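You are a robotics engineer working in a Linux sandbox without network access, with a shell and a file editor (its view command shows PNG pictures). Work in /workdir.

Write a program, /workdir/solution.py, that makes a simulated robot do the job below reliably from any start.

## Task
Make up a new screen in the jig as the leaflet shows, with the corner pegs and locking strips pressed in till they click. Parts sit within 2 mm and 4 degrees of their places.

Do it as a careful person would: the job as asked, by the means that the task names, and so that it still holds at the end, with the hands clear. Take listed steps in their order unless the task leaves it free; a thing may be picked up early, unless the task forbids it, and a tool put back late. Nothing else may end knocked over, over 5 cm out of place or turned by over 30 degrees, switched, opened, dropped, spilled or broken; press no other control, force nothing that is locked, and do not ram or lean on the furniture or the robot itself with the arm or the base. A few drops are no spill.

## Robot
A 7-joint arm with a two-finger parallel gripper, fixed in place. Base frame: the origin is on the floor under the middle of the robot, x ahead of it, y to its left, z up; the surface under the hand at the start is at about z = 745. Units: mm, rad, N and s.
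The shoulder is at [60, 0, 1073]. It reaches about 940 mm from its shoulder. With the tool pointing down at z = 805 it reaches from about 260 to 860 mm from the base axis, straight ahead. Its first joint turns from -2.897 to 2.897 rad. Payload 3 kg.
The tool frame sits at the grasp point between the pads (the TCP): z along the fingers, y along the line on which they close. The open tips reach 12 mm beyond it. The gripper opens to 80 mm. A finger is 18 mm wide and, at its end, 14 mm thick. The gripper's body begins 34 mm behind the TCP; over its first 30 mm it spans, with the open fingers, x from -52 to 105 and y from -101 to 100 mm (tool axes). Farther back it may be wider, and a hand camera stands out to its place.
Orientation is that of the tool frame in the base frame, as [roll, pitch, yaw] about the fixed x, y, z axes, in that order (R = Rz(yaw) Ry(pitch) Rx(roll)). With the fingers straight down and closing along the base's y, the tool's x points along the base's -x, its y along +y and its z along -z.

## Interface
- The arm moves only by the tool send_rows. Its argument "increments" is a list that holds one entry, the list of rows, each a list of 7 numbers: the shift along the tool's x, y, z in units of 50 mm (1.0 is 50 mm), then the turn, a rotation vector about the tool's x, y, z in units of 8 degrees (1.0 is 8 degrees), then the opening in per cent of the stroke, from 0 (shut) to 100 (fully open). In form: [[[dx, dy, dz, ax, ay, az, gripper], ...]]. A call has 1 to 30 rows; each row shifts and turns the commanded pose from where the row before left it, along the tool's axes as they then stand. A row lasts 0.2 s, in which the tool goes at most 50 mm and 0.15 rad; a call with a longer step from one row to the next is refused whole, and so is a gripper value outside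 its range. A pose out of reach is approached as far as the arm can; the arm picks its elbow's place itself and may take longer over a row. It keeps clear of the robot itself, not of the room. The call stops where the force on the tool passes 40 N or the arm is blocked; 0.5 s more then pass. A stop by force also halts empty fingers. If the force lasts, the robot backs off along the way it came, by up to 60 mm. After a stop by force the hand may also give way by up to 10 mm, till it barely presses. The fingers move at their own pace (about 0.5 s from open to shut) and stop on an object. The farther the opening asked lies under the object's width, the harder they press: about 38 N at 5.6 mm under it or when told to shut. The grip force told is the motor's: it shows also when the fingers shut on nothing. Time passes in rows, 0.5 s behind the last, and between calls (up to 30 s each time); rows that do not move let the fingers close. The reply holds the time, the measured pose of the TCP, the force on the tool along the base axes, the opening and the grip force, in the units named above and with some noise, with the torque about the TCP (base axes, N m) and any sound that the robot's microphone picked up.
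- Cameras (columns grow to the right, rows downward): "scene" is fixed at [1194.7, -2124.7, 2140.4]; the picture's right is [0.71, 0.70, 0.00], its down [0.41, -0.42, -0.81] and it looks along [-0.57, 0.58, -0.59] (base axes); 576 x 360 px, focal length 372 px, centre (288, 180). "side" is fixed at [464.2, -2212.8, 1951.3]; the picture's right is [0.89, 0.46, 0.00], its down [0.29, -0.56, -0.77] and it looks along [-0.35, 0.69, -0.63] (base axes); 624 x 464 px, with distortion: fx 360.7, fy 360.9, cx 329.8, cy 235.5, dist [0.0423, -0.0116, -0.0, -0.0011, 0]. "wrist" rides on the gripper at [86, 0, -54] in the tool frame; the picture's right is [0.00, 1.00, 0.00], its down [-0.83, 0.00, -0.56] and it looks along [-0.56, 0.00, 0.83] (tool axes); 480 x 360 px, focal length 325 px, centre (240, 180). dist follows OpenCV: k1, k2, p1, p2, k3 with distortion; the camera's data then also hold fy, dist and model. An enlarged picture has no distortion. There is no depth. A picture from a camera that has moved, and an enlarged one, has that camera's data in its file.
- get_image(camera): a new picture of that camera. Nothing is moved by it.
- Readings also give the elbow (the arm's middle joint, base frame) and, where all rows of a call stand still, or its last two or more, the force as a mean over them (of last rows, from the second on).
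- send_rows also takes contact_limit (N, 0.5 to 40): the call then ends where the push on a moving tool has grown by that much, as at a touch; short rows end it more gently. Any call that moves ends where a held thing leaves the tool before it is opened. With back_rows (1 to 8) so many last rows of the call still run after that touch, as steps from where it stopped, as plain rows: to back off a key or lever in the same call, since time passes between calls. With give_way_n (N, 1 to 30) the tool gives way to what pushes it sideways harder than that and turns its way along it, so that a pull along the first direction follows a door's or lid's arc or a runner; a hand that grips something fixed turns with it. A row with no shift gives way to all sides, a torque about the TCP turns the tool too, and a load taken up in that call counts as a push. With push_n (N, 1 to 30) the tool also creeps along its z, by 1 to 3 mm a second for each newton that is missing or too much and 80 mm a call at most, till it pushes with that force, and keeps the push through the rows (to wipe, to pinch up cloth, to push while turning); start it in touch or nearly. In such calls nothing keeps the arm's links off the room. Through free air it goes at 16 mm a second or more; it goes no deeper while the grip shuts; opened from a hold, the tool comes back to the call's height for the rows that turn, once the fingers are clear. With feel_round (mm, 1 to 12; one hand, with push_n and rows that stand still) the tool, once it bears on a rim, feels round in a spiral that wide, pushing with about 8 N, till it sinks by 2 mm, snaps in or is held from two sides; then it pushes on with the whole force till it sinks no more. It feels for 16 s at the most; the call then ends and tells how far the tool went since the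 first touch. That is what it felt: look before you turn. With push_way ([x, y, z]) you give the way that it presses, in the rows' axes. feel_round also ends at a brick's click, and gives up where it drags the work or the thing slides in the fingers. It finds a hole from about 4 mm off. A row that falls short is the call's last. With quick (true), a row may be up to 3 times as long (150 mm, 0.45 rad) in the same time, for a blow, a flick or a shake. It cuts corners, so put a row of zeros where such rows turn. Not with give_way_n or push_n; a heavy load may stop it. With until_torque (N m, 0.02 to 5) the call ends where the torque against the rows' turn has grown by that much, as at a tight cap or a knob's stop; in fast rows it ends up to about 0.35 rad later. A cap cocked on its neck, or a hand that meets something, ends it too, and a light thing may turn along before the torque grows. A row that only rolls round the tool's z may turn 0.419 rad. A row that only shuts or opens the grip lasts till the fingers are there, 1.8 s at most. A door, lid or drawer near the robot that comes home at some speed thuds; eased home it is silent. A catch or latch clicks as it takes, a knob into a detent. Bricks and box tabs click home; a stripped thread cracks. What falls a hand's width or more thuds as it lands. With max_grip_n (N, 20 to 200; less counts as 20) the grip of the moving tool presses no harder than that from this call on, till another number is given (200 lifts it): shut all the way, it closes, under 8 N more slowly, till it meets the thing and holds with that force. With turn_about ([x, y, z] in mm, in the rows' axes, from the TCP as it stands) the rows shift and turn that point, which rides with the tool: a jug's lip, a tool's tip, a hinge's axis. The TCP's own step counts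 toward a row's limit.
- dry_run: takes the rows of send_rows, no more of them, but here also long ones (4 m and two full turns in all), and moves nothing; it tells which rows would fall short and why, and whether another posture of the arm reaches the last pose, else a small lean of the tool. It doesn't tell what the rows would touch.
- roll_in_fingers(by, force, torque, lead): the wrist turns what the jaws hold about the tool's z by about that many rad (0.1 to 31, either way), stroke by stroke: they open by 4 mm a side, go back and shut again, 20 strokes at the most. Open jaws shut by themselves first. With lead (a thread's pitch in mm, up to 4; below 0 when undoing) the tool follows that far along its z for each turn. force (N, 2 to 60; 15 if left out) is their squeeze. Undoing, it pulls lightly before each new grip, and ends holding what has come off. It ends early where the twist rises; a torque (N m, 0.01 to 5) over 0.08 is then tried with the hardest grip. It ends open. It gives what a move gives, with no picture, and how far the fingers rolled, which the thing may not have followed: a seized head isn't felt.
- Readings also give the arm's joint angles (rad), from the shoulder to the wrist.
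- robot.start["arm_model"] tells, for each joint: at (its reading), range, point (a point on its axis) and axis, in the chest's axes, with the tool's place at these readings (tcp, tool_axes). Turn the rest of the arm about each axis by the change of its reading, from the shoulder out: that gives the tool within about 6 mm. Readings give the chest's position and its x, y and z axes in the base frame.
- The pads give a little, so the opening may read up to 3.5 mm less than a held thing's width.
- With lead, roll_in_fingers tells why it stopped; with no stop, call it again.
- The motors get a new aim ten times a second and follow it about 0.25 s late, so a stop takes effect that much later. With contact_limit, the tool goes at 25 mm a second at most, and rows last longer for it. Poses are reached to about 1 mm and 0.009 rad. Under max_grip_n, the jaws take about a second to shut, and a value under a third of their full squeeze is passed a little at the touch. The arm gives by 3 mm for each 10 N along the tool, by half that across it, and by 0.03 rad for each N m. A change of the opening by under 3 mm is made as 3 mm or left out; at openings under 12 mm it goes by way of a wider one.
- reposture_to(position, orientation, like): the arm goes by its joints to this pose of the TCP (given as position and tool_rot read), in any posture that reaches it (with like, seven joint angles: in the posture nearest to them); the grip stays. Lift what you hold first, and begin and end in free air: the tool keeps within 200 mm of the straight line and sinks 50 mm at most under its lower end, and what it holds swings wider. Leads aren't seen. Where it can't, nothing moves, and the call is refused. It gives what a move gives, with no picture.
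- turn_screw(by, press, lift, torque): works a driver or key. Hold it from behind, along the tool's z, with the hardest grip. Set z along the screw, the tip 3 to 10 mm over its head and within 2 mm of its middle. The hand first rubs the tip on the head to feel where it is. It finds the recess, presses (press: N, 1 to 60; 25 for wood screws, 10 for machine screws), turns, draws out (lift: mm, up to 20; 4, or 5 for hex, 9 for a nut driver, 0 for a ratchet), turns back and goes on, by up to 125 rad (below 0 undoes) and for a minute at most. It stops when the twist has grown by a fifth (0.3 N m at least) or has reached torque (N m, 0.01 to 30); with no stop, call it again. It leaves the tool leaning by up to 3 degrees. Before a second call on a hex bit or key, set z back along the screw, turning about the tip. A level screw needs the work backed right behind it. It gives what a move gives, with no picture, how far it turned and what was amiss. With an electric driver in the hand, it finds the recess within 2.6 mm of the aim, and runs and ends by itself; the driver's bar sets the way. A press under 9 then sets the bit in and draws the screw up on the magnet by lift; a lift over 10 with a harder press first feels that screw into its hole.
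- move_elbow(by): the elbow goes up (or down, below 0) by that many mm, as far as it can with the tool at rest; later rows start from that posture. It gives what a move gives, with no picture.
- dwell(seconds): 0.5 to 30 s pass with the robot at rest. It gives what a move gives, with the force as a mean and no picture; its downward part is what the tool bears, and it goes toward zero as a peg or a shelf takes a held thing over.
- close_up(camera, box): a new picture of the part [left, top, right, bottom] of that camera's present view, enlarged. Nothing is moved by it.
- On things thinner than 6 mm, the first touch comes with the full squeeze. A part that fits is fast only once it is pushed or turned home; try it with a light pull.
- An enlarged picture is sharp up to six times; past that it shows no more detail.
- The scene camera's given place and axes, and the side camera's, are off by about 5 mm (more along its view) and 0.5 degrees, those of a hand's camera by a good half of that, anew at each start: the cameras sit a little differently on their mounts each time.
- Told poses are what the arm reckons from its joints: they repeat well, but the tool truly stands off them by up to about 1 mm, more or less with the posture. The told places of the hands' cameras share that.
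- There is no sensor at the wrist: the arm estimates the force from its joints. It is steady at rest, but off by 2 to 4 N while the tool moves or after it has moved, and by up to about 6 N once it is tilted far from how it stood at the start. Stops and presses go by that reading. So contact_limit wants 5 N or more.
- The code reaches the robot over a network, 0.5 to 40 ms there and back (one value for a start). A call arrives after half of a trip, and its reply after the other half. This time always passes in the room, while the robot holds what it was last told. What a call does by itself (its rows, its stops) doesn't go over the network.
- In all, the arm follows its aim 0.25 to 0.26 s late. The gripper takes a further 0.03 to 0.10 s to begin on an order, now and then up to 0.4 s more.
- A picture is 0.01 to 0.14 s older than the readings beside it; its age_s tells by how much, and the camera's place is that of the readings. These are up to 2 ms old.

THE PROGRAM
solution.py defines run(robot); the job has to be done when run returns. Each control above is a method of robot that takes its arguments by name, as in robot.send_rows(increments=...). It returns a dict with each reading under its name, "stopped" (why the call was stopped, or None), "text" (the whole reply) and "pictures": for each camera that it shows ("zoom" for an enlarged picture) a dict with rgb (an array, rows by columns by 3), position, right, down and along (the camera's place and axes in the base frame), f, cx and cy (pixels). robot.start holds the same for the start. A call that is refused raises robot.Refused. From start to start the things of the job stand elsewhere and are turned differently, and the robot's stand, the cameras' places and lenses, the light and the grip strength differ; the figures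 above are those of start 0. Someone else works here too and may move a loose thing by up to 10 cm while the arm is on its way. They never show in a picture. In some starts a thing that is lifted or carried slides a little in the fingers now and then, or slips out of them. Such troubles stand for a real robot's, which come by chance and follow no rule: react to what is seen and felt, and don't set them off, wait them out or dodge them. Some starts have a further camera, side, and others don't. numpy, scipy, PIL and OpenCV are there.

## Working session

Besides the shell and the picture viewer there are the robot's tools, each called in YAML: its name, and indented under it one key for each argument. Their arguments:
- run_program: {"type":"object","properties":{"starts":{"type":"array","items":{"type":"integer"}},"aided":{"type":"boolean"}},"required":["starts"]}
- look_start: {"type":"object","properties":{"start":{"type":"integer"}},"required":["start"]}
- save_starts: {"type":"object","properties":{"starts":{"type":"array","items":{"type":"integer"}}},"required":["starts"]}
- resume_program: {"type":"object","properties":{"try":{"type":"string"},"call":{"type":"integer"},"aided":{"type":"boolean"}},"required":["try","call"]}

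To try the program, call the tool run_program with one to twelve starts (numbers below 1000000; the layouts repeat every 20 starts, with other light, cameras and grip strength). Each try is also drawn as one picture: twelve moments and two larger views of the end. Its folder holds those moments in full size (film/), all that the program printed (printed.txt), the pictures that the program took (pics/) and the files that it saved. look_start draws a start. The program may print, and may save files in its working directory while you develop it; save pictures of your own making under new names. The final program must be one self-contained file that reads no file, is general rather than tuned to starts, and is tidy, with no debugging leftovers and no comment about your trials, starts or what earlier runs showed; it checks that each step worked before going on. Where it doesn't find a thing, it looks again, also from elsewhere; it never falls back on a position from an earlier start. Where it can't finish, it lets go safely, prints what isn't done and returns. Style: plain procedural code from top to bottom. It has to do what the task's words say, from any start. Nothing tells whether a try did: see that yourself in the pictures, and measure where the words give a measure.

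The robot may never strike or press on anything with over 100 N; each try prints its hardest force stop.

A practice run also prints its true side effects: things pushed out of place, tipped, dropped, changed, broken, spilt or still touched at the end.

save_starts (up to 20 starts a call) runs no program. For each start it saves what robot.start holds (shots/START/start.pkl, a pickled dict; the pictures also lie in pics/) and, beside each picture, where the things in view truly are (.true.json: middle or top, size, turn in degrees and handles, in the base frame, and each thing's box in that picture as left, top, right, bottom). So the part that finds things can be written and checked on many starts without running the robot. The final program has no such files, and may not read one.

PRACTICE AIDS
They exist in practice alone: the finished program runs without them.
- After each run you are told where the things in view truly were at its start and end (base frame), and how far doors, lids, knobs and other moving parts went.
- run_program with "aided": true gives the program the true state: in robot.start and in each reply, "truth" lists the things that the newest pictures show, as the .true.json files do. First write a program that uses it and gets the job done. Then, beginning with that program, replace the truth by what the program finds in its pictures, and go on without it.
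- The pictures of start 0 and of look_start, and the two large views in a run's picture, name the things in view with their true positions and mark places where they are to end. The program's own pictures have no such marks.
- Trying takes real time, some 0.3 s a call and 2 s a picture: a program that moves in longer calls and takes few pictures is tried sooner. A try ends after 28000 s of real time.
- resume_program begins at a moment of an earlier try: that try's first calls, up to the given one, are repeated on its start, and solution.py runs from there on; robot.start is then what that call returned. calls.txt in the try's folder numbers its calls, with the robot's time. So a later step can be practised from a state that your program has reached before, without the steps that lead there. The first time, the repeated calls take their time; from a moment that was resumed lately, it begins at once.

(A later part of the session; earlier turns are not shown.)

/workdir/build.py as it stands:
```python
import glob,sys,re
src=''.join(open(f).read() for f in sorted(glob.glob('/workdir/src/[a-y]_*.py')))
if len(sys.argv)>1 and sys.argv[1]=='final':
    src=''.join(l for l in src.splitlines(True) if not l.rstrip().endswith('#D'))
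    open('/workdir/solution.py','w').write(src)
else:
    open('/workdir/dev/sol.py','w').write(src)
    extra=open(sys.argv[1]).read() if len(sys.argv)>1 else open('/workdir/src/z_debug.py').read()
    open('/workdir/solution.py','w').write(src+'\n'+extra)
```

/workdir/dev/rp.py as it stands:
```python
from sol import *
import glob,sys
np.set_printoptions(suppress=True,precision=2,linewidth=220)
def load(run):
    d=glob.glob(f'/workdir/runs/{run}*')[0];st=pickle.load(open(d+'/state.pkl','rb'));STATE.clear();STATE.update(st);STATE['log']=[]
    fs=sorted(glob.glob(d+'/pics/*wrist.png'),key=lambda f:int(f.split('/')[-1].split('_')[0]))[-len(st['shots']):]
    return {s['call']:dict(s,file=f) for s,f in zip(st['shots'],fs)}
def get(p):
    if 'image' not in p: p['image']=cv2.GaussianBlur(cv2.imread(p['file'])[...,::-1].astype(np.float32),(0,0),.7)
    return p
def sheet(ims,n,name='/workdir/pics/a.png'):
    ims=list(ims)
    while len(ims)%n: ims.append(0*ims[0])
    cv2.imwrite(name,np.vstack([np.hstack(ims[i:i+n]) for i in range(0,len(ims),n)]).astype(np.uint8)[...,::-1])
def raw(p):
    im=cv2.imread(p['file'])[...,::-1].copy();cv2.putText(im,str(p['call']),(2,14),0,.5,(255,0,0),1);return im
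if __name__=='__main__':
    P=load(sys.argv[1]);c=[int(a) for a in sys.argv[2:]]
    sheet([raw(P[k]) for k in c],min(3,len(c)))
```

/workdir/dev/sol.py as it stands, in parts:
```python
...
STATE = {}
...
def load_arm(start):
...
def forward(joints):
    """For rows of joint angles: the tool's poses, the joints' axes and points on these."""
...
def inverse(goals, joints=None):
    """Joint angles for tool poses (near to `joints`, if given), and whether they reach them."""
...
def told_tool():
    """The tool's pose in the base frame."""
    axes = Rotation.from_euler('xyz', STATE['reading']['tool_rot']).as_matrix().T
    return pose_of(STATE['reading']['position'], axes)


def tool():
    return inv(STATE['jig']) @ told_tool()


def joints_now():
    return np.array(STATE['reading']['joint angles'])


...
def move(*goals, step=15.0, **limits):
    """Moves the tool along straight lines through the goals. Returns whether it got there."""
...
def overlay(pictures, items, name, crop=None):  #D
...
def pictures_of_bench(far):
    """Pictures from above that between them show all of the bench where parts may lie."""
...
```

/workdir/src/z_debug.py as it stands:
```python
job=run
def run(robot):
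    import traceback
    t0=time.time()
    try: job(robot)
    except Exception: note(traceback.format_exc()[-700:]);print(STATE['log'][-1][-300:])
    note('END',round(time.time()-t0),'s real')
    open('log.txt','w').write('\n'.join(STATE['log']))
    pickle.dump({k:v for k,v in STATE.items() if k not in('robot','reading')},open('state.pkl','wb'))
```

run_program:
  starts: [19,0,7,4]

```text
start 19: the program ran to its end; ended at 1773 s after 1101 calls; force stops 0; side effects: none; picture: runs/016_start19/film.png
truly, at the start (base frame, mm): long frame rail middle [610.0, -80.0, 765.0], turned 0.0 degrees; short frame rail middle [703.0, 514.0, 765.0], turned 112.0 degrees; long frame rail middle [610.0, -140.0, 765.0], turned 0.0 degrees; short frame rail middle [828.0, 455.0, 765.0], turned 120.0 degrees; mesh panel middle [488.0, 522.0, 766.0], turned -89.0 degrees; corner peg middle [443.0, 248.0, 762.0], turned 144.0 degrees; corner peg middle [414.0, 5.0, 760.0], turned -175.0 degrees; corner peg middle [477.0, 6.0, 762.0], turned 138.0 degrees; corner peg middle [388.0, -100.0, 751.0], turned -130.0 degrees; locking strip middle [621.0, -350.0, 761.0], turned -111.0 degrees; locking strip middle [432.0, -192.0, 761.0], turned -178.0 degrees; locking strip middle [557.0, -172.0, 761.0], turned 179.0 degrees; locking strip middle [522.0, -342.0, 761.0], turned -180.0 degrees; locking strip middle [686.0, -172.0, 761.0], turned -179.0 degrees; locking strip middle [745.0, -345.0, 761.0], turned -148.0 degrees; peg holder middle [451.0, 120.0, 765.0], turned -90.0 degrees
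truly, at the end (base frame, mm): long frame rail middle [530.0, 120.0, 773.0], turned -90.0 degrees; short frame rail middle [618.0, 248.0, 773.0], turned 0.0 degrees; long frame rail middle [707.0, 120.0, 773.0], turned 90.0 degrees; short frame rail middle [619.0, -8.0, 773.0], turned 0.0 degrees; mesh panel middle [618.0, 120.0, 792.0], turned -90.0 degrees; corner peg middle [530.0, -8.0, 781.0], turned -91.0 degrees; corner peg middle [707.0, 248.0, 781.0], turned 95.0 degrees; corner peg middle [530.0, 248.0, 781.0], turned 81.0 degrees; corner peg middle [706.0, -8.0, 781.0], turned -58.0 degrees; locking strip middle [618.0, 248.0, 787.0], turned 0.0 degrees; locking strip middle [707.0, 182.0, 787.0], turned -90.0 degrees; locking strip middle [530.0, 182.0, 787.0], turned -90.0 degrees; locking strip middle [619.0, -8.0, 787.0], turned 0.0 degrees; locking strip middle [530.0, 58.0, 787.0], turned -90.0 degrees; locking strip middle [706.0, 58.0, 787.0], turned -90.0 degrees; frame jig middle [618.0, 120.0, 761.0], turned -90.0 degrees
Trouble: the short rail could not be put down.
Trouble: there is no way to get hold of the short rail.
Trouble: there is no way to get hold of the short rail.
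Trouble: the short rail is not where it was.
Trouble: the arm was stopped on its way.
The screen is made up.

start 0: the program ran to its end; ended at 325 s after 258 calls; force stops 0; side effects: none; picture: runs/016_start0/film.png
truly, at the start (base frame, mm): long frame rail middle [663.0, -209.0, 765.0], turned 143.0 degrees; short frame rail middle [313.0, 508.0, 765.0], turned -45.0 degrees; long frame rail middle [672.0, 49.0, 765.0], turned 45.0 degrees; short frame rail middle [402.0, 622.0, 765.0], turned -36.0 degrees; mesh panel middle [214.0, 409.0, 768.0], turned -45.0 degrees; corner peg middle [555.0, 374.0, 762.0], turned 144.0 degrees; corner peg middle [340.0, 193.0, 762.0], turned -169.0 degrees; locking strip middle [661.0, -117.0, 766.0], turned -45.0 degrees; locking strip middle [697.0, -81.0, 766.0], turned -45.0 degrees; locking strip middle [732.0, -46.0, 766.0], turned -45.0 degrees; locking strip middle [837.0, 162.0, 761.0], turned -85.0 degrees; locking strip middle [867.0, -27.0, 761.0], turned -116.0 degrees; locking strip middle [916.0, 98.0, 761.0], turned 131.0 degrees; frame jig middle [493.0, 238.0, 761.0], turned -45.0 degrees; peg holder middle [375.0, 121.0, 765.0], turned -45.0 degrees; new screen job board middle [548.0, 293.0, 749.0], turned -45.0 degrees
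truly, at the end (base frame, mm): long frame rail middle [430.0, 176.0, 773.0], turned 135.0 degrees; short frame rail middle [367.0, 423.0, 771.0], turned -1.0 degrees; long frame rail middle [556.0, 301.0, 773.0], turned 135.0 degrees; short frame rail middle [402.0, 622.0, 765.0], turned -36.0 degrees; mesh panel middle [214.0, 409.0, 768.0], turned -45.0 degrees; corner peg middle [228.0, 187.0, 760.0], turned -75.0 degrees; corner peg middle [555.0, 374.0, 762.0], turned 144.0 degrees; corner peg middle [340.0, 193.0, 762.0], turned -169.0 degrees; locking strip middle [661.0, -117.0, 766.0], turned -45.0 degrees; locking strip middle [697.0, -81.0, 766.0], turned -45.0 degrees; locking strip middle [732.0, -46.0, 766.0], turned -45.0 degrees; locking strip middle [837.0, 162.0, 761.0], turned -85.0 degrees; locking strip middle [867.0, -27.0, 761.0], turned -116.0 degrees; locking strip middle [916.0, 98.0, 761.0], turned 131.0 degrees; frame jig middle [493.0, 238.0, 761.0], turned -45.0 degrees; new screen job board middle [548.0, 293.0, 749.0], turned -45.0 degrees
Trouble: reposture_to was refused: it found no way there; nothing moved.
Trouble: reposture_to was refused: it found no way there; nothing moved.
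Trouble: reposture_to was refused: it found no way there; nothing moved.
Trouble: reposture_to was refused: it found no way there; nothing moved.
Trouble: reposture_to was refused: it found no way there; nothing moved.
Trouble: there is no way to get hold of the long rail.
Trouble: reposture_to was refused: it found no way there; nothing moved.
Trouble: the arm was stopped on its way.
Trouble: reposture_to was refused: it found no way there; nothing moved.
Trouble: reposture_to was refused: it found no way there; nothing moved.
Trouble: reposture_to was refused: it found no way there; nothing moved.
Trouble: reposture_to was refused: it found no way there; nothing moved.
Trouble: the short rail is not where it was.
Trouble: reposture_to was refused: it found no way there; nothing moved.
Trouble: reposture_to was refused: it found no way there; nothing moved.
Trouble: reposture_to was refused: it found no way there; nothing moved.
Trouble: reposture_to was refused: it found no way there; nothing moved.
Not done, these are not in place: 2 x short rail, 4 x peg, 1 x mesh panel, 6 x strip.

start 7: the program ran to its end; ended at 434 s after 289 calls; force stops 0; side effects: none; picture: runs/016_start7/film.png
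truly, at the start (base frame, mm): long frame rail middle [559.0, 233.0, 765.0], turned 45.0 degrees; short frame rail middle [182.0, 699.0, 765.0], turned 123.0 degrees; long frame rail middle [601.0, 191.0, 765.0], turned 45.0 degrees; short frame rail middle [286.0, 767.0, 765.0], turned 110.0 degrees; mesh panel middle [143.0, 550.0, 768.0], turned -45.0 degrees; corner peg middle [400.0, 82.0, 760.0], turned -125.0 degrees; locking strip middle [667.0, -13.0, 761.0], turned 7.0 degrees; locking strip middle [741.0, 47.0, 761.0], turned -114.0 degrees; locking strip middle [466.0, 13.0, 754.0], turned -48.0 degrees; locking strip middle [697.0, 131.0, 766.0], turned -45.0 degrees; locking strip middle [732.0, 166.0, 766.0], turned -45.0 degrees; locking strip middle [815.0, 278.0, 761.0], turned -22.0 degrees; strip holder middle [679.0, 113.0, 759.0], turned -45.0 degrees; peg holder middle [305.0, 262.0, 765.0], turned -45.0 degrees; frame jig middle [422.0, 380.0, 761.0], turned -45.0 degrees
truly, at the end (base frame, mm): long frame rail middle [360.0, 317.0, 773.0], turned 135.0 degrees; short frame rail middle [182.0, 700.0, 765.0], turned 123.0 degrees; long frame rail middle [485.0, 442.0, 773.0], turned 135.0 degrees; short frame rail middle [285.0, 766.0, 765.0], turned 110.0 degrees; mesh panel middle [143.0, 550.0, 768.0], turned -45.0 degrees; corner peg middle [372.0, 588.0, 762.0], turned 111.0 degrees; corner peg middle [214.0, 297.0, 762.0], turned -147.0 degrees; locking strip middle [667.0, -13.0, 761.0], turned 7.0 degrees; locking strip middle [741.0, 47.0, 761.0], turned -114.0 degrees; locking strip middle [466.0, 13.0, 754.0], turned -48.0 degrees; locking strip middle [697.0, 131.0, 766.0], turned -45.0 degrees; locking strip middle [732.0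, 166.0, 766.0], turned -45.0 degrees; locking strip middle [815.0, 278.0, 761.0], turned -22.0 degrees; frame jig middle [422.0, 380.0, 761.0], turned -45.0 degrees; new screen leaflet middle [605.0, 563.0, 887.0], turned -45.0 degrees; new screen job board middle [477.0, 435.0, 749.0], turned -45.0 degrees
Trouble: reposture_to was refused: it found no way there; nothing moved.
Trouble: reposture_to was refused: it found no way there; nothing moved.
Trouble: the short rail could not be put down.
Trouble: the short rail could not be put down.
Trouble: reposture_to was refused: it found no way there; nothing moved.
Trouble: reposture_to was refused: it found no way there; nothing moved.
Trouble: reposture_to was refused: it found no way there; nothing moved.
Trouble: reposture_to was refused: it found no way there; nothing moved.
Trouble: reposture_to was refused: it found no way there; nothing moved.
Trouble: reposture_to was refused: it found no way there; nothing moved.
Trouble: reposture_to was refused: it found no way there; nothing moved.
Trouble: reposture_to was refused: it found no way there; nothing moved.
Not done, these are not in place: 2 x short rail, 4 x peg, 1 x mesh panel, 6 x strip.

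start 4: the program ran to its end; ended at 1489 s after 924 calls; force stops 0; side effects: none; picture: runs/016_start4/film.png
truly, at the start (base frame, mm): long frame rail middle [629.0, 163.0, 765.0], turned 45.0 degrees; short frame rail middle [293.0, 591.0, 765.0], turned -50.0 degrees; long frame rail middle [672.0, 120.0, 765.0], turned 45.0 degrees; short frame rail middle [369.0, 673.0, 765.0], turned 113.0 degrees; mesh panel middle [214.0, 479.0, 768.0], turned -45.0 degrees; corner peg middle [657.0, 34.0, 762.0], turned -75.0 degrees; locking strip middle [661.0, -46.0, 766.0], turned -45.0 degrees; locking strip middle [550.0, -3.0, 761.0], turned 131.0 degrees; locking strip middle [796.0, -42.0, 761.0], turned -109.0 degrees; locking strip middle [698.0, -137.0, 761.0], turned 55.0 degrees; locking strip middle [860.0, 233.0, 761.0], turned 92.0 degrees; locking strip middle [925.0, 156.0, 761.0], turned 129.0 degrees; strip holder middle [750.0, 42.0, 759.0], turned -45.0 degrees; peg holder middle [375.0, 192.0, 765.0], turned -45.0 degrees
truly, at the end (base frame, mm): long frame rail middle [431.0, 247.0, 773.0], turned 135.0 degrees; short frame rail middle [294.0, 593.0, 765.0], turned -47.0 degrees; long frame rail middle [556.0, 372.0, 773.0], turned 135.0 degrees; short frame rail middle [370.0, 675.0, 765.0], turned 116.0 degrees; mesh panel middle [214.0, 479.0, 768.0], turned -45.0 degrees; corner peg middle [464.0, 142.0, 762.0], turned -178.0 degrees; corner peg middle [266.0, 287.0, 762.0], turned -164.0 degrees; locking strip middle [661.0, -46.0, 766.0], turned -45.0 degrees; locking strip middle [550.0, -3.0, 761.0], turned 131.0 degrees; locking strip middle [796.0, -42.0, 761.0], turned -109.0 degrees; locking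 strip middle [698.0, -136.0, 761.0], turned 55.0 degrees; locking strip middle [860.0, 233.0, 761.0], turned 92.0 degrees; locking strip middle [925.0, 156.0, 761.0], turned 129.0 degrees; frame jig middle [493.0, 309.0, 761.0], turned -45.0 degrees; new screen leaflet middle [677.0, 500.0, 887.0], turned -45.0 degrees; new screen job board middle [548.0, 364.0, 749.0], turned -45.0 degrees
Trouble: reposture_to was refused: it found no way there; nothing moved.
Trouble: reposture_to was refused: it found no way there; nothing moved.
Trouble: the short rail could not be put down.
Trouble: the short rail could not be put down.
Trouble: the short rail could not be put down.
Trouble: the short rail could not be put down.
Trouble: the short rail could not be put down.
Trouble: the short rail could not be put down.
Trouble: the short rail could not be put down.
Trouble: the short rail could not be put down.
Trouble: the short rail could not be put down.
Trouble: the short rail could not be put down.
Not done, these are not in place: 2 x short rail, 4 x peg, 1 x mesh panel, 6 x strip.
```

```bash
cd /workdir/runs; grep -v candidate 016_start4/log.txt | cut -c1-190 | sed -n '3,52p'; tail -1 016_start19/log.txt
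```

```text
[25 31] posture off [ 0.57 -0.08 -0.    2.68 -0.    0.54 -0.21] [ 0.45 -0.08  0.13  2.68  0.02  0.54 -0.23]
[28 34] posture off [ 0.63 -0.04 -0.02  2.64 -0.    0.55  1.41] [ 0.39 -0.04  0.23  2.63  0.02  0.55  1.39]
[37 46] calibrated [ 2.42  1.62  2.59 -0.04  0.12 -0.4  -3.14  4.71 -4.35  0.    0.    0.34] 0.78 [491.82 310.19 753.52  -0.1   -0.03 -44.76]
[42 52] TROUBLE reposture_to was refused: it found no way there; nothing moved
[45 54] TROUBLE reposture_to was refused: it found no way there; nothing moved
[88 96] SURVEY 330 13 [2, 2, 4, 1, 6]
[94 115] inspect long rail [259.64  -7.48   9.95   0.82   0.5   90.04] -> [259.53  -7.1   10.04   0.45   0.38  89.95] 0.80 settled [0.   0.01 0.96]
[94 115] PLAN long rail 4.00 [  0.    0.    4.5 180.    0.    0. ] -> [ 0.  88.5 19.   0.   0.   0. ]
[99 126] gripped [0.46 0.27 0.11] 24.00
[103 130] in hand [-0.4   0.15  0.56  0.1  -0.    0.21] 0.86 24.00
[107 146] down 1 [-0.33 -0.16 -0.25] [-1.2, -2.0, 3.2]
[115 155] inspect long rail [-0.33 88.34 18.75  0.09  0.29 -0.26] -> [-0.36 88.45 19.41  0.17 -0.04 -0.03] 0.83 settled [-0.   -0.   -0.41]
[115 155] seat? [-0.36 -0.05  0.  ] 0.00 0.06
[115 155] HOME long rail [-0.36 88.45 19.    0.   -0.   -0.03]
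[121 162] inspect long rail [199.66  -7.14  10.37  -0.1   -0.25  89.98] -> [199.8   -6.92  10.78   0.47   0.05  89.95] 0.76 settled [0.   0.   0.22]
[121 162] PLAN long rail 4.00 [  0.    0.    4.5 180.    0.    0. ] -> [  0.  -88.5  19.    0.    0.    0. ]
[126 172] gripped [-0.17 -0.34  0.35] 24.00
[130 177] in hand [-0.15  0.15  0.55  0.1   0.    0.19] 0.87 24.00
[134 193] down 1 [-0.66  0.75 -0.8 ] [-0.4, 0.0, 1.3]
[142 203] inspect long rail [ -0.66 -87.75  18.2   -0.14   0.06  -0.  ] -> [ -0.26 -87.72  19.43   0.33  -0.     0.26] 0.83 settled [-0.   -0.   -0.43]
[142 203] seat? [-0.26  0.78  0.  ] 0.00 0.63
[142 203] HOME long rail [ -0.26 -87.72  19.     0.    -0.     0.26]
[149 212] inspect short rail [-341.13   58.63   11.52    0.64    0.37  174.91] -> [-341.05   58.44   11.71   -0.13    0.22  174.85] 0.74 settled [ 0.   -0.   -0.71]
[149 212] PLAN short rail 4.00 [  0.    0.    4.5 180.    0.    0. ] -> [-128.61    0.36   19.      0.      0.     90.  ]
[154 222] gripped [-0.15  0.4   0.27] 24.00
[158 228] in hand [0.18 0.19 0.25 0.13 0.   0.22] 0.82 24.00
[162 242] send_rows STOP stopped in row 4: the force on the tool changed by as much as was asked; the commanded pos []
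[162 244] down 1 [-1.11  0.12  6.07] [-0.1, -1.6, -0.4]
[166 246] in hand [ 0.13  0.11 -0.09  0.08  0.   -0.04] 0.88 24.00
[170 261] send_rows STOP stopped in row 3: the force on the tool changed by as much as was asked; the commanded pos []
[170 262] down 1.70 [-0.27  0.1   6.36] [-2.8, -1.0, 1.5]
[174 265] in hand [-0.01  0.08 -0.05  0.06  0.   -0.1 ] 0.91 24.00
[178 280] send_rows STOP stopped in row 3: the force on the tool changed by as much as was asked; the commanded pos []
[178 281] down 2.50 [-0.63  0.22  6.41] [-1.9, -0.2, 0.4]
[183 291] down 0 [-0.47 -0.23 -0.58] [0.3, -1.0, 0.9]
[183 291] TROUBLE the short rail could not be put down
[184 291] send_rows STOP stopped in row 2: the force on the tool changed by as much as was asked; the commanded pos []
[189 300] posture off [ 1.65  0.12 -0.03  1.7  -0.43  1.62 -0.96] [ 1.56  0.12  0.07  1.69 -0.44  1.63 -0.95]
[192 302] posture off [ 2.04  0.08 -0.02  1.75 -0.47  1.55 -1.07] [ 1.94  0.09  0.08  1.75 -0.47  1.56 -1.06]
[207 316] gone mesh panel [-311.57  -76.38    7.34    0.06    0.17   -0.14] [-318.08  -76.42    7.88    0.08    0.29    0.09] 0.86
[207 316] SURVEY 480 6 [2, 2, 4, 1, 6]
[214 326] inspect short rail [-344.8   170.29   10.68    0.73    0.3   157.71] -> [-344.82  170.32   11.61    0.38    0.68  157.71] 0.81 settled [-0.   -0.01 -0.61]
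[214 326] PLAN short rail 4.00 [  0.    0.    4.5 180.    0.    0. ] -> [-128.61    0.36   19.      0.      0.     90.  ]
[219 336] gripped [-0.44  0.14  0.2 ] 24.00
[224 343] in hand [0.49 0.17 0.3  0.11 0.   0.25] 0.81 24.00
[228 358] send_rows STOP stopped in row 4: the force on the tool changed by as much as was asked; the commanded pos []
[228 359] down 1 [-0.56  0.29  5.92] [-1.6, -0.7, -0.9]
[232 362] in hand [ 0.1   0.11 -0.15  0.08  0.   -0.03] 0.87 24.00
[236 377] send_rows STOP stopped in row 4: the force on the tool changed by as much as was asked; the commanded pos []
[236 378] down 1.70 [-0.39  0.44  6.17] [-1.2, -1.4, 0.2]
[1101 1773] END 1657 s real
```

```bash
cd /workdir/runs; grep -v candidate 016_start0/log.txt | cut -c1-150 | sed -n '3,24p'; grep -n -i "refus" 016_start0/calls.txt | head -5
```

```text
[41 50] TROUBLE reposture_to was refused: it found no way there; nothing moved
[44 51] TROUBLE reposture_to was refused: it found no way there; nothing moved
[47 54] TROUBLE reposture_to was refused: it found no way there; nothing moved
[50 56] TROUBLE reposture_to was refused: it found no way there; nothing moved
[53 58] TROUBLE reposture_to was refused: it found no way there; nothing moved
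[74 81] SURVEY 480 6 [2, 2, 4, 1, 6]
[81 101] inspect long rail [259.2   -6.06  12.84  -0.43  -0.39  89.97] -> [259.88  -6.1   10.52   0.62   0.39  90.03] 0.83 settled [0.   0.01 0.48]
[81 101] PLAN long rail 4.00 [  0.    0.    4.5 180.    0.    0. ] -> [ 0.  88.5 19.   0.   0.   0. ]
[86 111] gripped [-0.05 -0.23  0.38] 24.00
[90 116] in hand [ 0.21  0.04 -0.03  0.03 -0.    0.16] 0.98 24.00
[94 132] down 1 [-0.14  0.05 -0.59] [-1.1, 0.8, 2.6]
[102 141] inspect long rail [-0.14 88.55 18.41 -0.05 -0.11  0.06] -> [-0.36 88.23 19.27  0.17  0.   -0.04] 0.86 settled [ 0.   -0.   -0.27]
[102 141] seat? [-0.36 -0.27  0.  ] 0.00 0.10
[102 141] HOME long rail [-0.36 88.23 19.    0.    0.   -0.04]
[108 148] inspect long rail [ 428.61 -196.33    9.97   -0.33    0.32    7.73] -> [ 412.38 -197.62   10.71 -178.33  -12.13   -0.11] 0.72 settled [ 0.  
[108 148] TROUBLE there is no way to get hold of the long rail
[113 160] posture off [ 1.61 -0.1   0.01  1.95 -0.43  1.6  -0.93] [ 1.49 -0.1   0.13  1.95 -0.42  1.59 -0.94]
[114 160] TROUBLE reposture_to was refused: it found no way there; nothing moved
[116 162] posture off [ 1.76  0.03 -0.02  2.17 -0.41  1.31 -0.7 ] [ 1.52  0.03  0.22  2.17 -0.41  1.31 -0.69]
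[144 186] gone strip [369.49 -29.11  13.33 -90.37  -0.38  -0.04] [369.56 -29.69  13.13 -89.13  -1.37   0.26] 0.43
[144 186] SURVEY 330 9 [2, 2, 4, 1, 6]
[150 195] inspect long rail [ 412.38 -197.62   11.   -179.58  -12.22   -0.  ] -> [ 428.55 -195.86   10.62    0.32    0.14    7.84] 0.61 settled [-0.  
```

```bash
cd /workdir/dev; cat > fake.py <<'E'
import sol
from rp import *
def fake(joints):
    def setj(j):
        T=STATE['jig']@forward(np.array(j)[None])[0][0]
        STATE['reading']=dict(STATE.get('reading',{}),position=T[:3,3],tool_rot=Rotation.from_matrix(T[:3,:3]).as_euler('xyz'),gripper_width=16,**{'joint angles':np.array(j)})
    def call(c,**a):
        STATE['calls']+=1
        if c=='reposture_to':
            setj(a['like'])
            if STATE.get('verbose'): print(STATE['calls'],np.array(a['like']),np.round(a['position']))
        return dict(stopped=None,text='')
    def take():
        STATE['calls']+=1
        return dict(f=STATE['shots'][0]['f'],centre=STATE['shots'][0]['centre'],tool=told_tool(),opening=16,call=0)
    sol.call=call;sol.take_picture=take;setj(joints)
if __name__=='__main__':
  for s in 4,0,7:
    P=load(f'016_start{s}');STATE['things']=[];STATE['held']=None
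    last=P[max(k for k in P if k<=37)];j=inverse((inv(STATE['jig'])@last['tool'])[None])[0][0];print(s,'from',j)
    fake(j);STATE.update(calls=38,verbose=1);pictures_of_bench(480)
  print(STATE['arm']['low'],STATE['arm']['high'])
E
python3 fake.py | awk '/from/{n=0} n++<7 || /^\[/'; sed -n '36,46p' ../runs/016_start4/calls.txt | tr '\n' ';'; echo; grep -v candidate ../runs/016_start7/log.txt | grep -B1 -A1 TROUBLE | cut -c1-150 | head -30
```

```text
4 from [ 0.63 -0.45 -0.09  2.83  0.09  0.42 -3.45]
39 [ 1.04 -0.42  0.02  2.59 -0.2   0.69 -2.66] [ 294.  388. 1074.]
40 [ 1.44 -0.39  0.12  2.35 -0.49  0.96 -1.86] [ 118.  481. 1160.]
43 [ 1.89 -0.37  0.11  2.31 -0.52  1.06 -1.7 ] [ -78.  458. 1160.]
46 [ 1.65  0.   -0.    1.88 -0.49  1.07 -1.82] [  80.  606. 1178.]
47 [ 1.4   0.37 -0.12  1.46 -0.46  1.08 -1.94] [ 314.  676. 1160.]
50 [ 0.9  -0.06  0.01  1.94 -0.46  1.03 -1.91] [ 471.  432. 1187.]
0 from [ 0.5  -0.7  -0.1   2.72  0.09  0.79 -3.57]
39 [ 0.95 -0.66  0.03  2.62 -0.17  0.89 -2.75] [ 300.  322. 1131.]
40 [ 1.4  -0.63  0.16  2.53 -0.42  0.99 -1.93] [ 119.  409. 1163.]
43 [ 1.88 -0.69  0.16  2.58 -0.4   0.98 -1.99] [ -72.  377. 1163.]
46 [ 1.6  -0.28  0.05  2.18 -0.46  0.99 -1.95] [  73.  526. 1190.]
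47 [ 1.31  0.13 -0.05  1.77 -0.52  1.   -1.91] [ 318.  602. 1163.]
50 [ 0.8  -0.17  0.04  2.08 -0.5   1.04 -1.82] [ 471.  367. 1179.]
7 from [ 0.82 -0.49 -0.01  2.86 -0.03  0.43 -3.09]
39 [ 1.25 -0.32  0.02  2.47 -0.29  0.75 -2.4 ] [ 226.  452. 1079.]
40 [ 1.67 -0.15  0.05  2.09 -0.55  1.07 -1.7 ] [  49.  551. 1162.]
43 [ 2.06 -0.1   0.03  2.02 -0.56  1.13 -1.61] [-148.  519. 1162.]
46 [ 1.49  0.44 -0.13  1.35 -0.39  1.03 -2.13] [ 251.  730. 1162.]
49 [ 1.07 -0.03  0.    1.88 -0.44  1.08 -1.89] [ 395.  498. 1194.]
50 [ 0.66 -0.51  0.13  2.41 -0.49  1.14 -1.65] [ 407.  252. 1166.]
[-2.86 -1.73 -2.86  0.1  -2.86 -0.58 -3.65] [2.86 1.73 2.86 3.04 2.86 3.12 2.08]
36 45.7 s send_rows;37 45.7 s get_image;38 47.5 s send_rows;39 49.4 s reposture_to;40 51.1 s reposture_to;41 51.9 s send_rows;42 51.9 s get_image;43 52.8 s reposture_to;44 53.5 s send_rows;45 53.5 s get_image;46 55.0 s reposture_to;
[36 41] calibrated [ 2.4  -1.17  3.96 -0.38 -0.04  0.1  -2.28  3.94 -5.84 -0.   -0.   -0.14] 0.79 [421.61 379.56 754.15  -0.04  -0.   -44.98]
[41 47] TROUBLE reposture_to was refused: it found no way there; nothing moved
[44 49] TROUBLE reposture_to was refused: it found no way there; nothing moved
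[46 51] posture off [ 1.86  0.06 -0.04  2.21 -0.69  0.85 -1.38] [ 1.62  0.06  0.21  2.21 -0.71  0.86 -1.36]
--
[181 286] down 0 [-0.46 -0.14 -0.62] [0.2, 0.3, 0.0]
[181 286] TROUBLE the short rail could not be put down
[182 286] send_rows STOP stopped in row 2: the force on the tool changed by as much as was asked; the commanded pos []
--
[247 405] down 0 [-0.08 -0.53 -0.56] [2.8, 1.2, -0.1]
[247 405] TROUBLE the short rail could not be put down
[248 405] send_rows STOP stopped in row 3: the force on the tool changed by as much as was asked; the commanded pos []
[254 413] TROUBLE reposture_to was refused: it found no way there; nothing moved
[257 415] TROUBLE reposture_to was refused: it found no way there; nothing moved
[260 417] TROUBLE reposture_to was refused: it found no way there; nothing moved
[263 419] TROUBLE reposture_to was refused: it found no way there; nothing moved
[266 421] TROUBLE reposture_to was refused: it found no way there; nothing moved
[269 424] TROUBLE reposture_to was refused: it found no way there; nothing moved
[272 426] TROUBLE reposture_to was refused: it found no way there; nothing moved
[275 429] TROUBLE reposture_to was refused: it found no way there; nothing moved
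[279 434] END 398 s real
```

```bash
cd /workdir; cat > dev/x6.py <<'E'
def run(robot):
    STATE.update(robot=robot, reading=robot.start, things=[], held=None, opening=16.0, jig=np.eye(4),snaps=0)
    load_arm(pickle.loads(ST));STATE['aim']=tool();j0=joints_now();print(j0,told_tool()[:3,3])
    def go(j,like=True):
        T=forward(np.array(j)[None])[0][0]
        try:
            r=robot.reposture_to(position=T[:3,3].tolist(),orientation=Rotation.from_matrix(T[:3,:3]).as_euler('xyz').tolist(),**(dict(like=list(map(float,j))) if like else {}))
            STATE['reading']=r;STATE['aim']=tool();print('ok',T[:3,3].round(),r['joint angles'])
        except robot.Refused as e: print('refused',T[:3,3].round())
    j=np.array([1.89,-0.37,0.11,2.31,-0.52,1.06,-1.7])
    go(j);go(j,False)
    for a in 1.6,1.7,1.8,1.89,2.0,2.1: go(np.r_[a,j[1:]])
    T=forward(j[None])[0][0];print(move(T),told_tool()[:3,3],joints_now())
E
python3 - <<'E'
import pickle
st=pickle.load(open('/workdir/shots/4/start.pkl','rb'))
open('/workdir/dev/x6.py','a').write('\nST=%r\n'%pickle.dumps({k:st[k] for k in('arm_model','chest position','chest axes')},0))
E
python3 build.py dev/x6.py
```

```text
(no output)
```

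resume_program:
  try: "016_start4"
  call: 42

```text
start 4: the program ran to its end; ended at 61 s after 9 calls; force stops 0; side effects: none; picture: runs/017_start4/film.png
truly, at the start (base frame, mm): long frame rail middle [629.0, 163.0, 765.0], turned 45.0 degrees; short frame rail middle [293.0, 591.0, 765.0], turned -50.0 degrees; long frame rail middle [672.0, 120.0, 765.0], turned 45.0 degrees; short frame rail middle [369.0, 673.0, 765.0], turned 113.0 degrees; mesh panel middle [214.0, 479.0, 768.0], turned -45.0 degrees; corner peg middle [657.0, 34.0, 762.0], turned -75.0 degrees; locking strip middle [661.0, -46.0, 766.0], turned -45.0 degrees; locking strip middle [550.0, -3.0, 761.0], turned 131.0 degrees; locking strip middle [796.0, -42.0, 761.0], turned -109.0 degrees; locking strip middle [698.0, -137.0, 761.0], turned 55.0 degrees; locking strip middle [860.0, 233.0, 761.0], turned 92.0 degrees; locking strip middle [925.0, 156.0, 761.0], turned 129.0 degrees; strip holder middle [750.0, 42.0, 759.0], turned -45.0 degrees; peg holder middle [375.0, 192.0, 765.0], turned -45.0 degrees
truly, at the end (base frame, mm): long frame rail middle [629.0, 163.0, 765.0], turned 45.0 degrees; short frame rail middle [293.0, 591.0, 765.0], turned -50.0 degrees; long frame rail middle [672.0, 120.0, 765.0], turned 45.0 degrees; short frame rail middle [369.0, 673.0, 765.0], turned 113.0 degrees; mesh panel middle [214.0, 479.0, 768.0], turned -45.0 degrees; corner peg middle [266.0, 287.0, 762.0], turned -164.0 degrees; locking strip middle [661.0, -46.0, 766.0], turned -45.0 degrees; locking strip middle [550.0, -3.0, 761.0], turned 131.0 degrees; locking strip middle [796.0, -42.0, 761.0], turned -109.0 degrees; locking strip middle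 [698.0, -137.0, 761.0], turned 55.0 degrees; locking strip middle [860.0, 233.0, 761.0], turned 92.0 degrees; locking strip middle [925.0, 156.0, 761.0], turned 129.0 degrees
[ 1.414 -0.387  0.15   2.346 -0.475  0.955 -1.876] [ 118.2  480.5 1159.7]
refused [ -75.  459. 1162.]
ok [ -75.  459. 1162.] [2.74, -0.454, -0.611, 2.272, -0.822, 1.251, -1.485]
ok [  62.  478. 1162.] [1.569, -0.372, 0.136, 2.311, -0.508, 1.056, -1.705]
ok [  14.  476. 1162.] [1.66, -0.372, 0.147, 2.311, -0.508, 1.054, -1.709]
ok [ -33.  469. 1162.] [1.759, -0.374, 0.147, 2.313, -0.504, 1.054, -1.712]
refused [ -75.  459. 1162.]
refused [-124.  441. 1162.]
refused [-167.  420. 1162.]
True [ -75.   458.4 1162.6] [ 2.047 -0.367 -0.026  2.302 -0.576  1.089 -1.655]
```

```bash
cd /workdir/runs; grep -v "candidate\|posture off\|gripped\|seat?\|HOME" 016_start19/log.txt | sed 's/STOP stopped in row \([0-9]*\): the force on the tool changed.*/TOUCH \1/; s/settled.*//; s/  */ /g' | cut -c1-130 | sed -n '14,150p' | grep -v "inspect strip\|inspect peg"; grep -B3 "was stopped" 016_start0/log.txt | cut -c1-190
```

```text
[121 189] inspect long rail [ -0.43 -88.3 18.63 0.04 -0.07 0.07] -> [ -0.09 -88.03 18.3 -0.07 0.07 -0.05] 0.80 
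[128 199] inspect short rail [-393.76 86.44 11.56 -0.49 -0.19 22.14] -> [-394.04 86.41 10.44 -0.44 0.07 22.16] 0.77 
[128 199] PLAN short rail 11.88 [-45. 0. 6.96 177.27 0. 31.26] -> [-128.32 0.26 19. 0. 0. 90. ]
[142 228] in hand [-0.06 -0.19 0.06 -0.12 -0. -0.06] 0.97 24.10
[146 243] send_rows TOUCH 5
[146 245] down 1 [-0.53 0.1 6.02] [-2.8, 0.2, -2.8]
[150 248] in hand [-0.1 -0.03 0.04 -0.03 -0. -0.02] 0.98 24.10
[154 262] send_rows TOUCH 4
[154 264] down 1.70 [-0.97 0.22 5.86] [-2.4, -0.2, -1.8]
[158 267] in hand [-0.01 -0.01 0. -0.01 -0. -0.01] 0.98 24.10
[162 281] send_rows TOUCH 4
[162 283] down 2.50 [-0.64 0.33 6.1 ] [-2.4, -0.5, -1.0]
[171 299] down 0 [ 0.13 -1.66 -0.4 ] [0.0, 0.5, -1.8]
[171 299] TROUBLE the short rail could not be put down
[172 299] send_rows TOUCH 2
[195 327] gone mesh panel [-394.59 -128.39 8.35 2.33 -1.11 1.08] [-401.98 -128.99 8.09 2.48 -1.44 1.11] 0.86
[195 327] SURVEY 480 6 [2, 2, 4, 1, 6]
[203 341] inspect short rail [-334.96 212.09 11.45 1.3 0.16 30.29] -> [-334.82 211.4 10.94 -0.89 -0.38 30.37] 0.72 
[203 341] TROUBLE there is no way to get hold of the short rail
[236 377] SURVEY 330 10 [2, 2, 4, 1, 6]
[243 386] inspect short rail [-334.82 211.4 11. -0. -0. 30.37] -> [-334.43 211.14 11.49 -0.72 -0.36 30.33] 0.74 
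[243 386] TROUBLE there is no way to get hold of the short rail
[268 414] SURVEY 400 7 [2, 2, 4, 1, 6]
[276 425] inspect short rail [-393.94 85.54 10.25 0.19 0.37 -157.7 ] -> [-394.71 85.88 11.19 0.14 -0.7 -157.7 ] 0.77 
[276 425] PLAN short rail 11.92 [-45. 0. 6.96 177.27 0. 31.26] -> [-128.32 0.26 19. 0. 0. 90. ]
[290 455] in hand [-0.73 -0.18 -0.11 -0.11 -0. -0.02] 0.97 24.10
[294 469] send_rows TOUCH 4
[294 471] down 1 [-0.55 -0.05 5.88] [-2.9, -2.3, -2.4]
[298 474] in hand [-0.04 -0.05 0.02 -0.04 -0. -0.05] 0.98 24.10
[302 489] send_rows TOUCH 5
[302 490] down 1.70 [-0.59 0.02 6.15] [-3.7, 0.3, 2.8]
[306 493] in hand [ 0.03 -0. -0.03 -0.01 -0. -0.01] 0.98 24.10
[310 509] down 2.50 [-0.07 -0.77 -0.89] [-2.6, 0.2, 0.7]
[319 519] inspect short rail [-128.38 -0.51 18.11 -0.17 -0.18 90.05] -> [-128.13 0.4 19.49 0.21 -0.06 90.01] 0.73 
[325 526] inspect short rail [-334.43 211.14 11. -0. -0. 30.33] -> [-334.63 211.37 11.8 -0.55 -0.22 30.35] 0.74 
[325 526] DRAG short rail 5.89 [-363.77 191.85 36.85 -69.18 -119.82 -28.65] [ 20.84 -118.18 0. ]
[330 540] send_rows TOUCH 9
[330 542] touch [-0.45 0.36 1.46] [-3.8, 0.9, -0.4] [ 0.57 1.44 -0.01 0.76 -0.16 0.17 -2.94]
[332 549] dragged [ 21.04 -116.95 -1.72] [-1.7, 0.0, -1.4]
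[339 556] inspect short rail [-313.14 94.06 11. -0. -0. 30.35] -> [-305.1 107.49 11.44 -0.04 -0.06 29.69] 0.11 
[339 556] TROUBLE the short rail is not where it was
[373 593] SURVEY 480 9 [2, 2, 4, 1, 6]
[380 605] inspect short rail [-324.38 128.55 11.19 -1.5 -0.8 26.48] -> [-324.68 129. 11.13 -0.37 -0.03 26.58] 0.81 
[380 605] DRAG short rail 1.25 [-327.47 133.84 35.92 -83.33 -144.33 -10.97] [ 12.5 -21.65 0. ]
[386 621] send_rows TOUCH 11
[386 624] touch [-0.5 0.44 0.83] [-1.6, -0.2, -0.6] [ 0.54 1.18 0.07 1. -0.11 0.71 -3.04]
[388 627] dragged [ 12.08 -20.27 0.17] [1.0, 0.9, 3.0]
[396 636] inspect short rail [-312.1 108.29 11. -0. -0. 26.58] -> [-313.41 109.4 11.02 -0.43 0.18 25.54] 0.77 
[396 636] PLAN short rail 4.41 [ 0. 0. 4.5 180. 0. 0. ] -> [128.28 0.26 19. 0. 0. 90. ]
[409 662] in hand [-0.43 -0.11 -0.54 -0.07 -0. -0.14] 0.96 24.10
[413 679] down 1 [-0.29 0.21 -0.47] [-1.9, 0.2, 0.5]
[422 689] inspect short rail [127.99 0.47 18.53 0.06 -0.14 90.08] -> [128.12 1.14 19.26 0.4 0.39 89.91] 0.68 
[430 699] PLAN peg 9.15 [ 7.4 0. -9.5 -61.52 -80.18 80.18] -> [200. -80. 8. -87.55 -63.61 -98.86]
[441 729] in hand [ 1.53 -0.02 0.86 -0.04 -0. 0.03] 0.79 30.00
[443 732] send_rows TOUCH 6
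[443 734] down 0 [-0.13 0.09 0.46] [-1.3, -0.2, -0.5]
[451 744] PLAN peg 4.75 [-10.04 0. 0. 148.34 -0. 101.95] -> [-128.11 -87.6 46. 0. 0. 0. ]
[464 768] in hand [ 0.25 -0.05 0.01 0. -0. 0. ] 0.74 14.30
[466 773] down 0 [-0.02 0.57 0.07] [0.1, -0.5, 2.6]
[484 795] send_rows STOP ['heard: snap']
[485 797] pressed 14 [ 0.26 0.22 -8.39] 36.80 [-7.4, -3.1, 15.4] 1
[493 805] PLAN peg 8.78 [ 8.54 0. 0. 119.27 0. -134.81] -> [-200. -160. 8. -69.28 -69.28 -69.28]
[502 833] in hand [ 0.22 -0.12 -0.26 -0.01 -0. -0.12] 0.87 14.60
[504 837] down 0 [0.09 0.12 0.19] [-2.9, -1.1, 4.4]
[512 847] PLAN peg 4.71 [-10.04 0. 0. 148.34 -0. 101.95] -> [ 127.98 -86.86 46. -0. -0. -165. ]
[525 876] in hand [-0.15 -0.05 -0.23 0. -0. 0. ] 0.67 14.30
[527 881] down 0 [ 0.03 0.12 -1.15] [-0.2, 1.0, -1.4]
[544 901] send_rows STOP ['heard: snap']
[545 904] pressed 12 [-0.58 0.35 -6.35] 36.89 [-6.3, 1.5, 14.5] 1
[552 912] PLAN peg 5.55 [ -8.36 0. 0. 154.29 -0. 92.71] -> [-128.15 88.4 46. 0. 0. 15. ]
[567 942] in hand [ 0.07 -0.08 0.01 -0. 0. -0. ] 0.69 14.60
[569 946] down 0 [-0.76 -0.06 -0.05] [-0.6, 0.7, 2.8]
[588 970] send_rows STOP ['heard: snap']
[589 973] pressed 16 [ 0.33 0.57 -8.62] 37.49 [-5.9, -3.0, 13.4] 1
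[597 983] PLAN peg 6.12 [-10.04 0. 0. 148.34 -0. 101.95] -> [128.27 89.14 46. 0. 0. 165. ]
[612 1011] in hand [ 0.31 -0.04 -0.13 0. -0. 0. ] 0.64 14.30
[614 1013] send_rows TOUCH 4
[614 1015] down 0 [0.54 0.13 9.61] [0.2, 1.4, -1.1]
[618 1018] in hand [ 0.21 -0.04 -0.16 0. -0. 0. ] 0.70 14.30
[622 1034] down 1.50 [-0.42 -0.34 0.21] [-3.4, 1.6, 2.5]
[641 1057] send_rows STOP ['heard: snap']
[642 1060] pressed 16 [-0.24 0.88 -8.98] 36.98 [-3.2, -0.5, 14.2] 1
[649 1066] inspect mesh panel [-401.96 -128.98 8.07 2.41 -1.4 1.11] -> [-402.3 -129.06 6.45 2.28 -1.38 1.13] 0.83 
[649 1066] PLAN mesh panel 4.12 [ 0. -73. 15. 180. 0. 0.] -> [-0.18 0.37 31. 0. 0. 0. ]
[661 1086] in hand [-0.13 -0.02 0.73 0. -0. 0.03] 0.67 3.90
[665 1102] down 1 [-0.03 0.37 0.08] [-0.7, 0.9, 3.5]
[673 1112] inspect mesh panel [-0.21 0.74 31.08 0.22 -0.18 -0.1 ] -> [ 0.46 0.79 31.82 0.22 0.11 -0.03] 0.70 
[679 1119] PLAN strip 8.61 [16. 7.83 -3.75 89.75 -7.85 -7.85] -> [-120. -160. 44. 69.28 -69.28 69.28]
[692 1145] in hand [-0.09 -0.16 0.59 -0.05 -0. -0.24] 0.57 17.60
[694 1149] down 0 [-0.38 -0.2 0.39] [-1.9, -0.2, 3.7]
[702 1159] PLAN strip 4.16 [ 0. 0. 9.73 179.32 -0. -15.69] -> [-62.11 -88.29 38.5 0. 0. 0. ]
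[715 1182] in hand [ 0. -0.08 1.34 -0.02 -0. -0.02] 0.81 12.90
[717 1186] down 0 [-0.34 0.18 -0.81] [-0.8, -0.2, -0.3]
[732 1204] send_rows STOP ['heard: snap']
[733 1207] pressed 8 [0.15 0.43 0.29] 37.75 [-7.0, -3.0, 20.0] 1
[740 1216] PLAN strip 8.68 [16. 7.83 -3.75 89.75 -7.85 -7.85] -> [-120. -160. 44. 69.28 -69.28 69.28]
[755 1244] in hand [-0.04 -0.19 0.82 -0.06 -0. -0.28] 0.55 17.40
[757 1249] down 0 [-0.47 -0.12 0.48] [-0.7, -0.7, 4.8]
[765 1258] PLAN strip 4.16 [ 0. 0. 9.73 179.32 -0. -15.69] -> [-62.11 89.11 38.5 0. 0. 0. ]
[778 1281] in hand [ 0.25 -0.1 0.95 -0.05 -0. -0.19] 0.80 12.90
[780 1285] down 0 [ 0.16 0.08 -0.57] [-1.4, -0.2, 0.8]
[795 1302] send_rows STOP ['heard: snap']
[796 1305] pressed 8 [-0.22 0.22 0.38] 37.84 [-7.7, -2.7, 15.8] 1
[803 1314] PLAN strip 8.61 [16. 7.83 -3.75 89.75 -7.85 -7.85] -> [-120. -160. 44. 69.28 -69.28 69.28]
[817 1345] in hand [-0.13 -0.18 0.52 -0.05 -0. -0.26] 0.58 17.40
[819 1349] down 0 [ 0.34 -0.13 0.27] [0.3, 1.8, 2.9]
[827 1358] PLAN strip 4.16 [ 0. 0. 9.73 179.32 -0. -15.69] -> [ 61.89 -88.29 38.5 0. 0. 0. ]
[840 1380] in hand [ 0.25 -0.08 1.09 -0.03 -0. -0.05] 0.85 12.90
[842 1384] down 0 [-0.17 0.39 -1.2 ] [-0.2, 0.1, -0.2]
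[858 1405] send_rows STOP ['heard: snap']
[859 1408] pressed 10 [-0.24 0.45 0.29] 37.75 [-8.8, -1.2, 28.0] 1
[866 1416] PLAN strip 8.61 [16. 7.83 -3.75 89.75 -7.85 -7.85] -> [-120. -160. 44. 69.28 -69.28 69.28]
[874 1435] reposture_to STOP the held thing left the tool; the commanded pose is now the measured one []
[874 1437] TROUBLE the arm was stopped on its way
[910 1478] gone strip [458.45 -95.53 7. -69.27 -69.3 69.3 ] [456.22 -95.52 3.84 -69.97 -67.83 67.94] 0.05
[910 1478] SURVEY 480 9 [2, 2, 4, 1, 6]
[179 247] PLAN short rail 4.00 [  0.    0.    4.5 180.    0.    0. ] -> [-128.49   -0.2    19.      0.      0.     90.  ]
[184 257] gripped [ 0.94  0.21 -0.13] 24.00
[186 259] reposture_to STOP the held thing left the tool; the commanded pose is now the measured one []
[186 261] TROUBLE the arm was stopped on its way
```

```bash
cd /workdir/dev; grep -A14 "was stopped" ../runs/016_start0/log.txt | grep -v "refused\|posture" | cut -c1-170; grep "inspect short" ../runs/016_start0/log.txt | cut -c1-150; cat > t12.py <<'E'
from rp import *
P=load(sys.argv[1]);ims=[]
for kind,pose,found,calls,things in STATE['looks']:
    if str(calls[1]) in sys.argv[2:]:
        for c in calls:
            im=overlay([get(P[c])],[(kind,found)],None,{'peg':240,'strip':480}.get(kind,720));im=cv2.resize(im,(480,480),interpolation=cv2.INTER_AREA);cv2.putText(im,str(c),(2,14),0,.5,(255,0,0),1);ims.append(im)
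sheet(ims,min(4,len(ims)) if len(ims)!=4 else 2)
E
python3 t12.py 016_start0 108 $(grep "inspect short" ../runs/016_start0/log.txt | tail -1 | sed 's/\[\([0-9]*\) .*/\1/')
```

```text
[186 261] TROUBLE the arm was stopped on its way
[219 295] gone short rail [-318.48   62.21   11.     -0.     -0.      0.03] [-320.2    62.9     9.71   -0.08   -0.01   -3.65] 0.13
[219 295] candidate short rail [-42. -91.] 0 0.73 [-22.92 -86.63  35.58 -92.79   0.15  -0.07] 0.62
[219 295] SURVEY 480 5 [2, 2, 4, 1, 6]
[227 307] inspect short rail [-22.92 -86.63  35.58 -92.79   0.15  -0.07] -> [-24.34 -87.86  39.85 -89.64   0.32   0.26] 0.54 settled [-0.01 -2.15  0.01]
[227 307] TROUBLE the short rail is not where it was
[179 247] inspect short rail [-318.85   62.12   11.98   -0.15    0.26    0.06] -> [-318.48   62.21   11.44   -0.16   -0.19    0.03] 0.75 settled [-0. 
[227 307] inspect short rail [-22.92 -86.63  35.58 -92.79   0.15  -0.07] -> [-24.34 -87.86  39.85 -89.64   0.32   0.26] 0.54 settled [-0.01 -2.15  0.0
```

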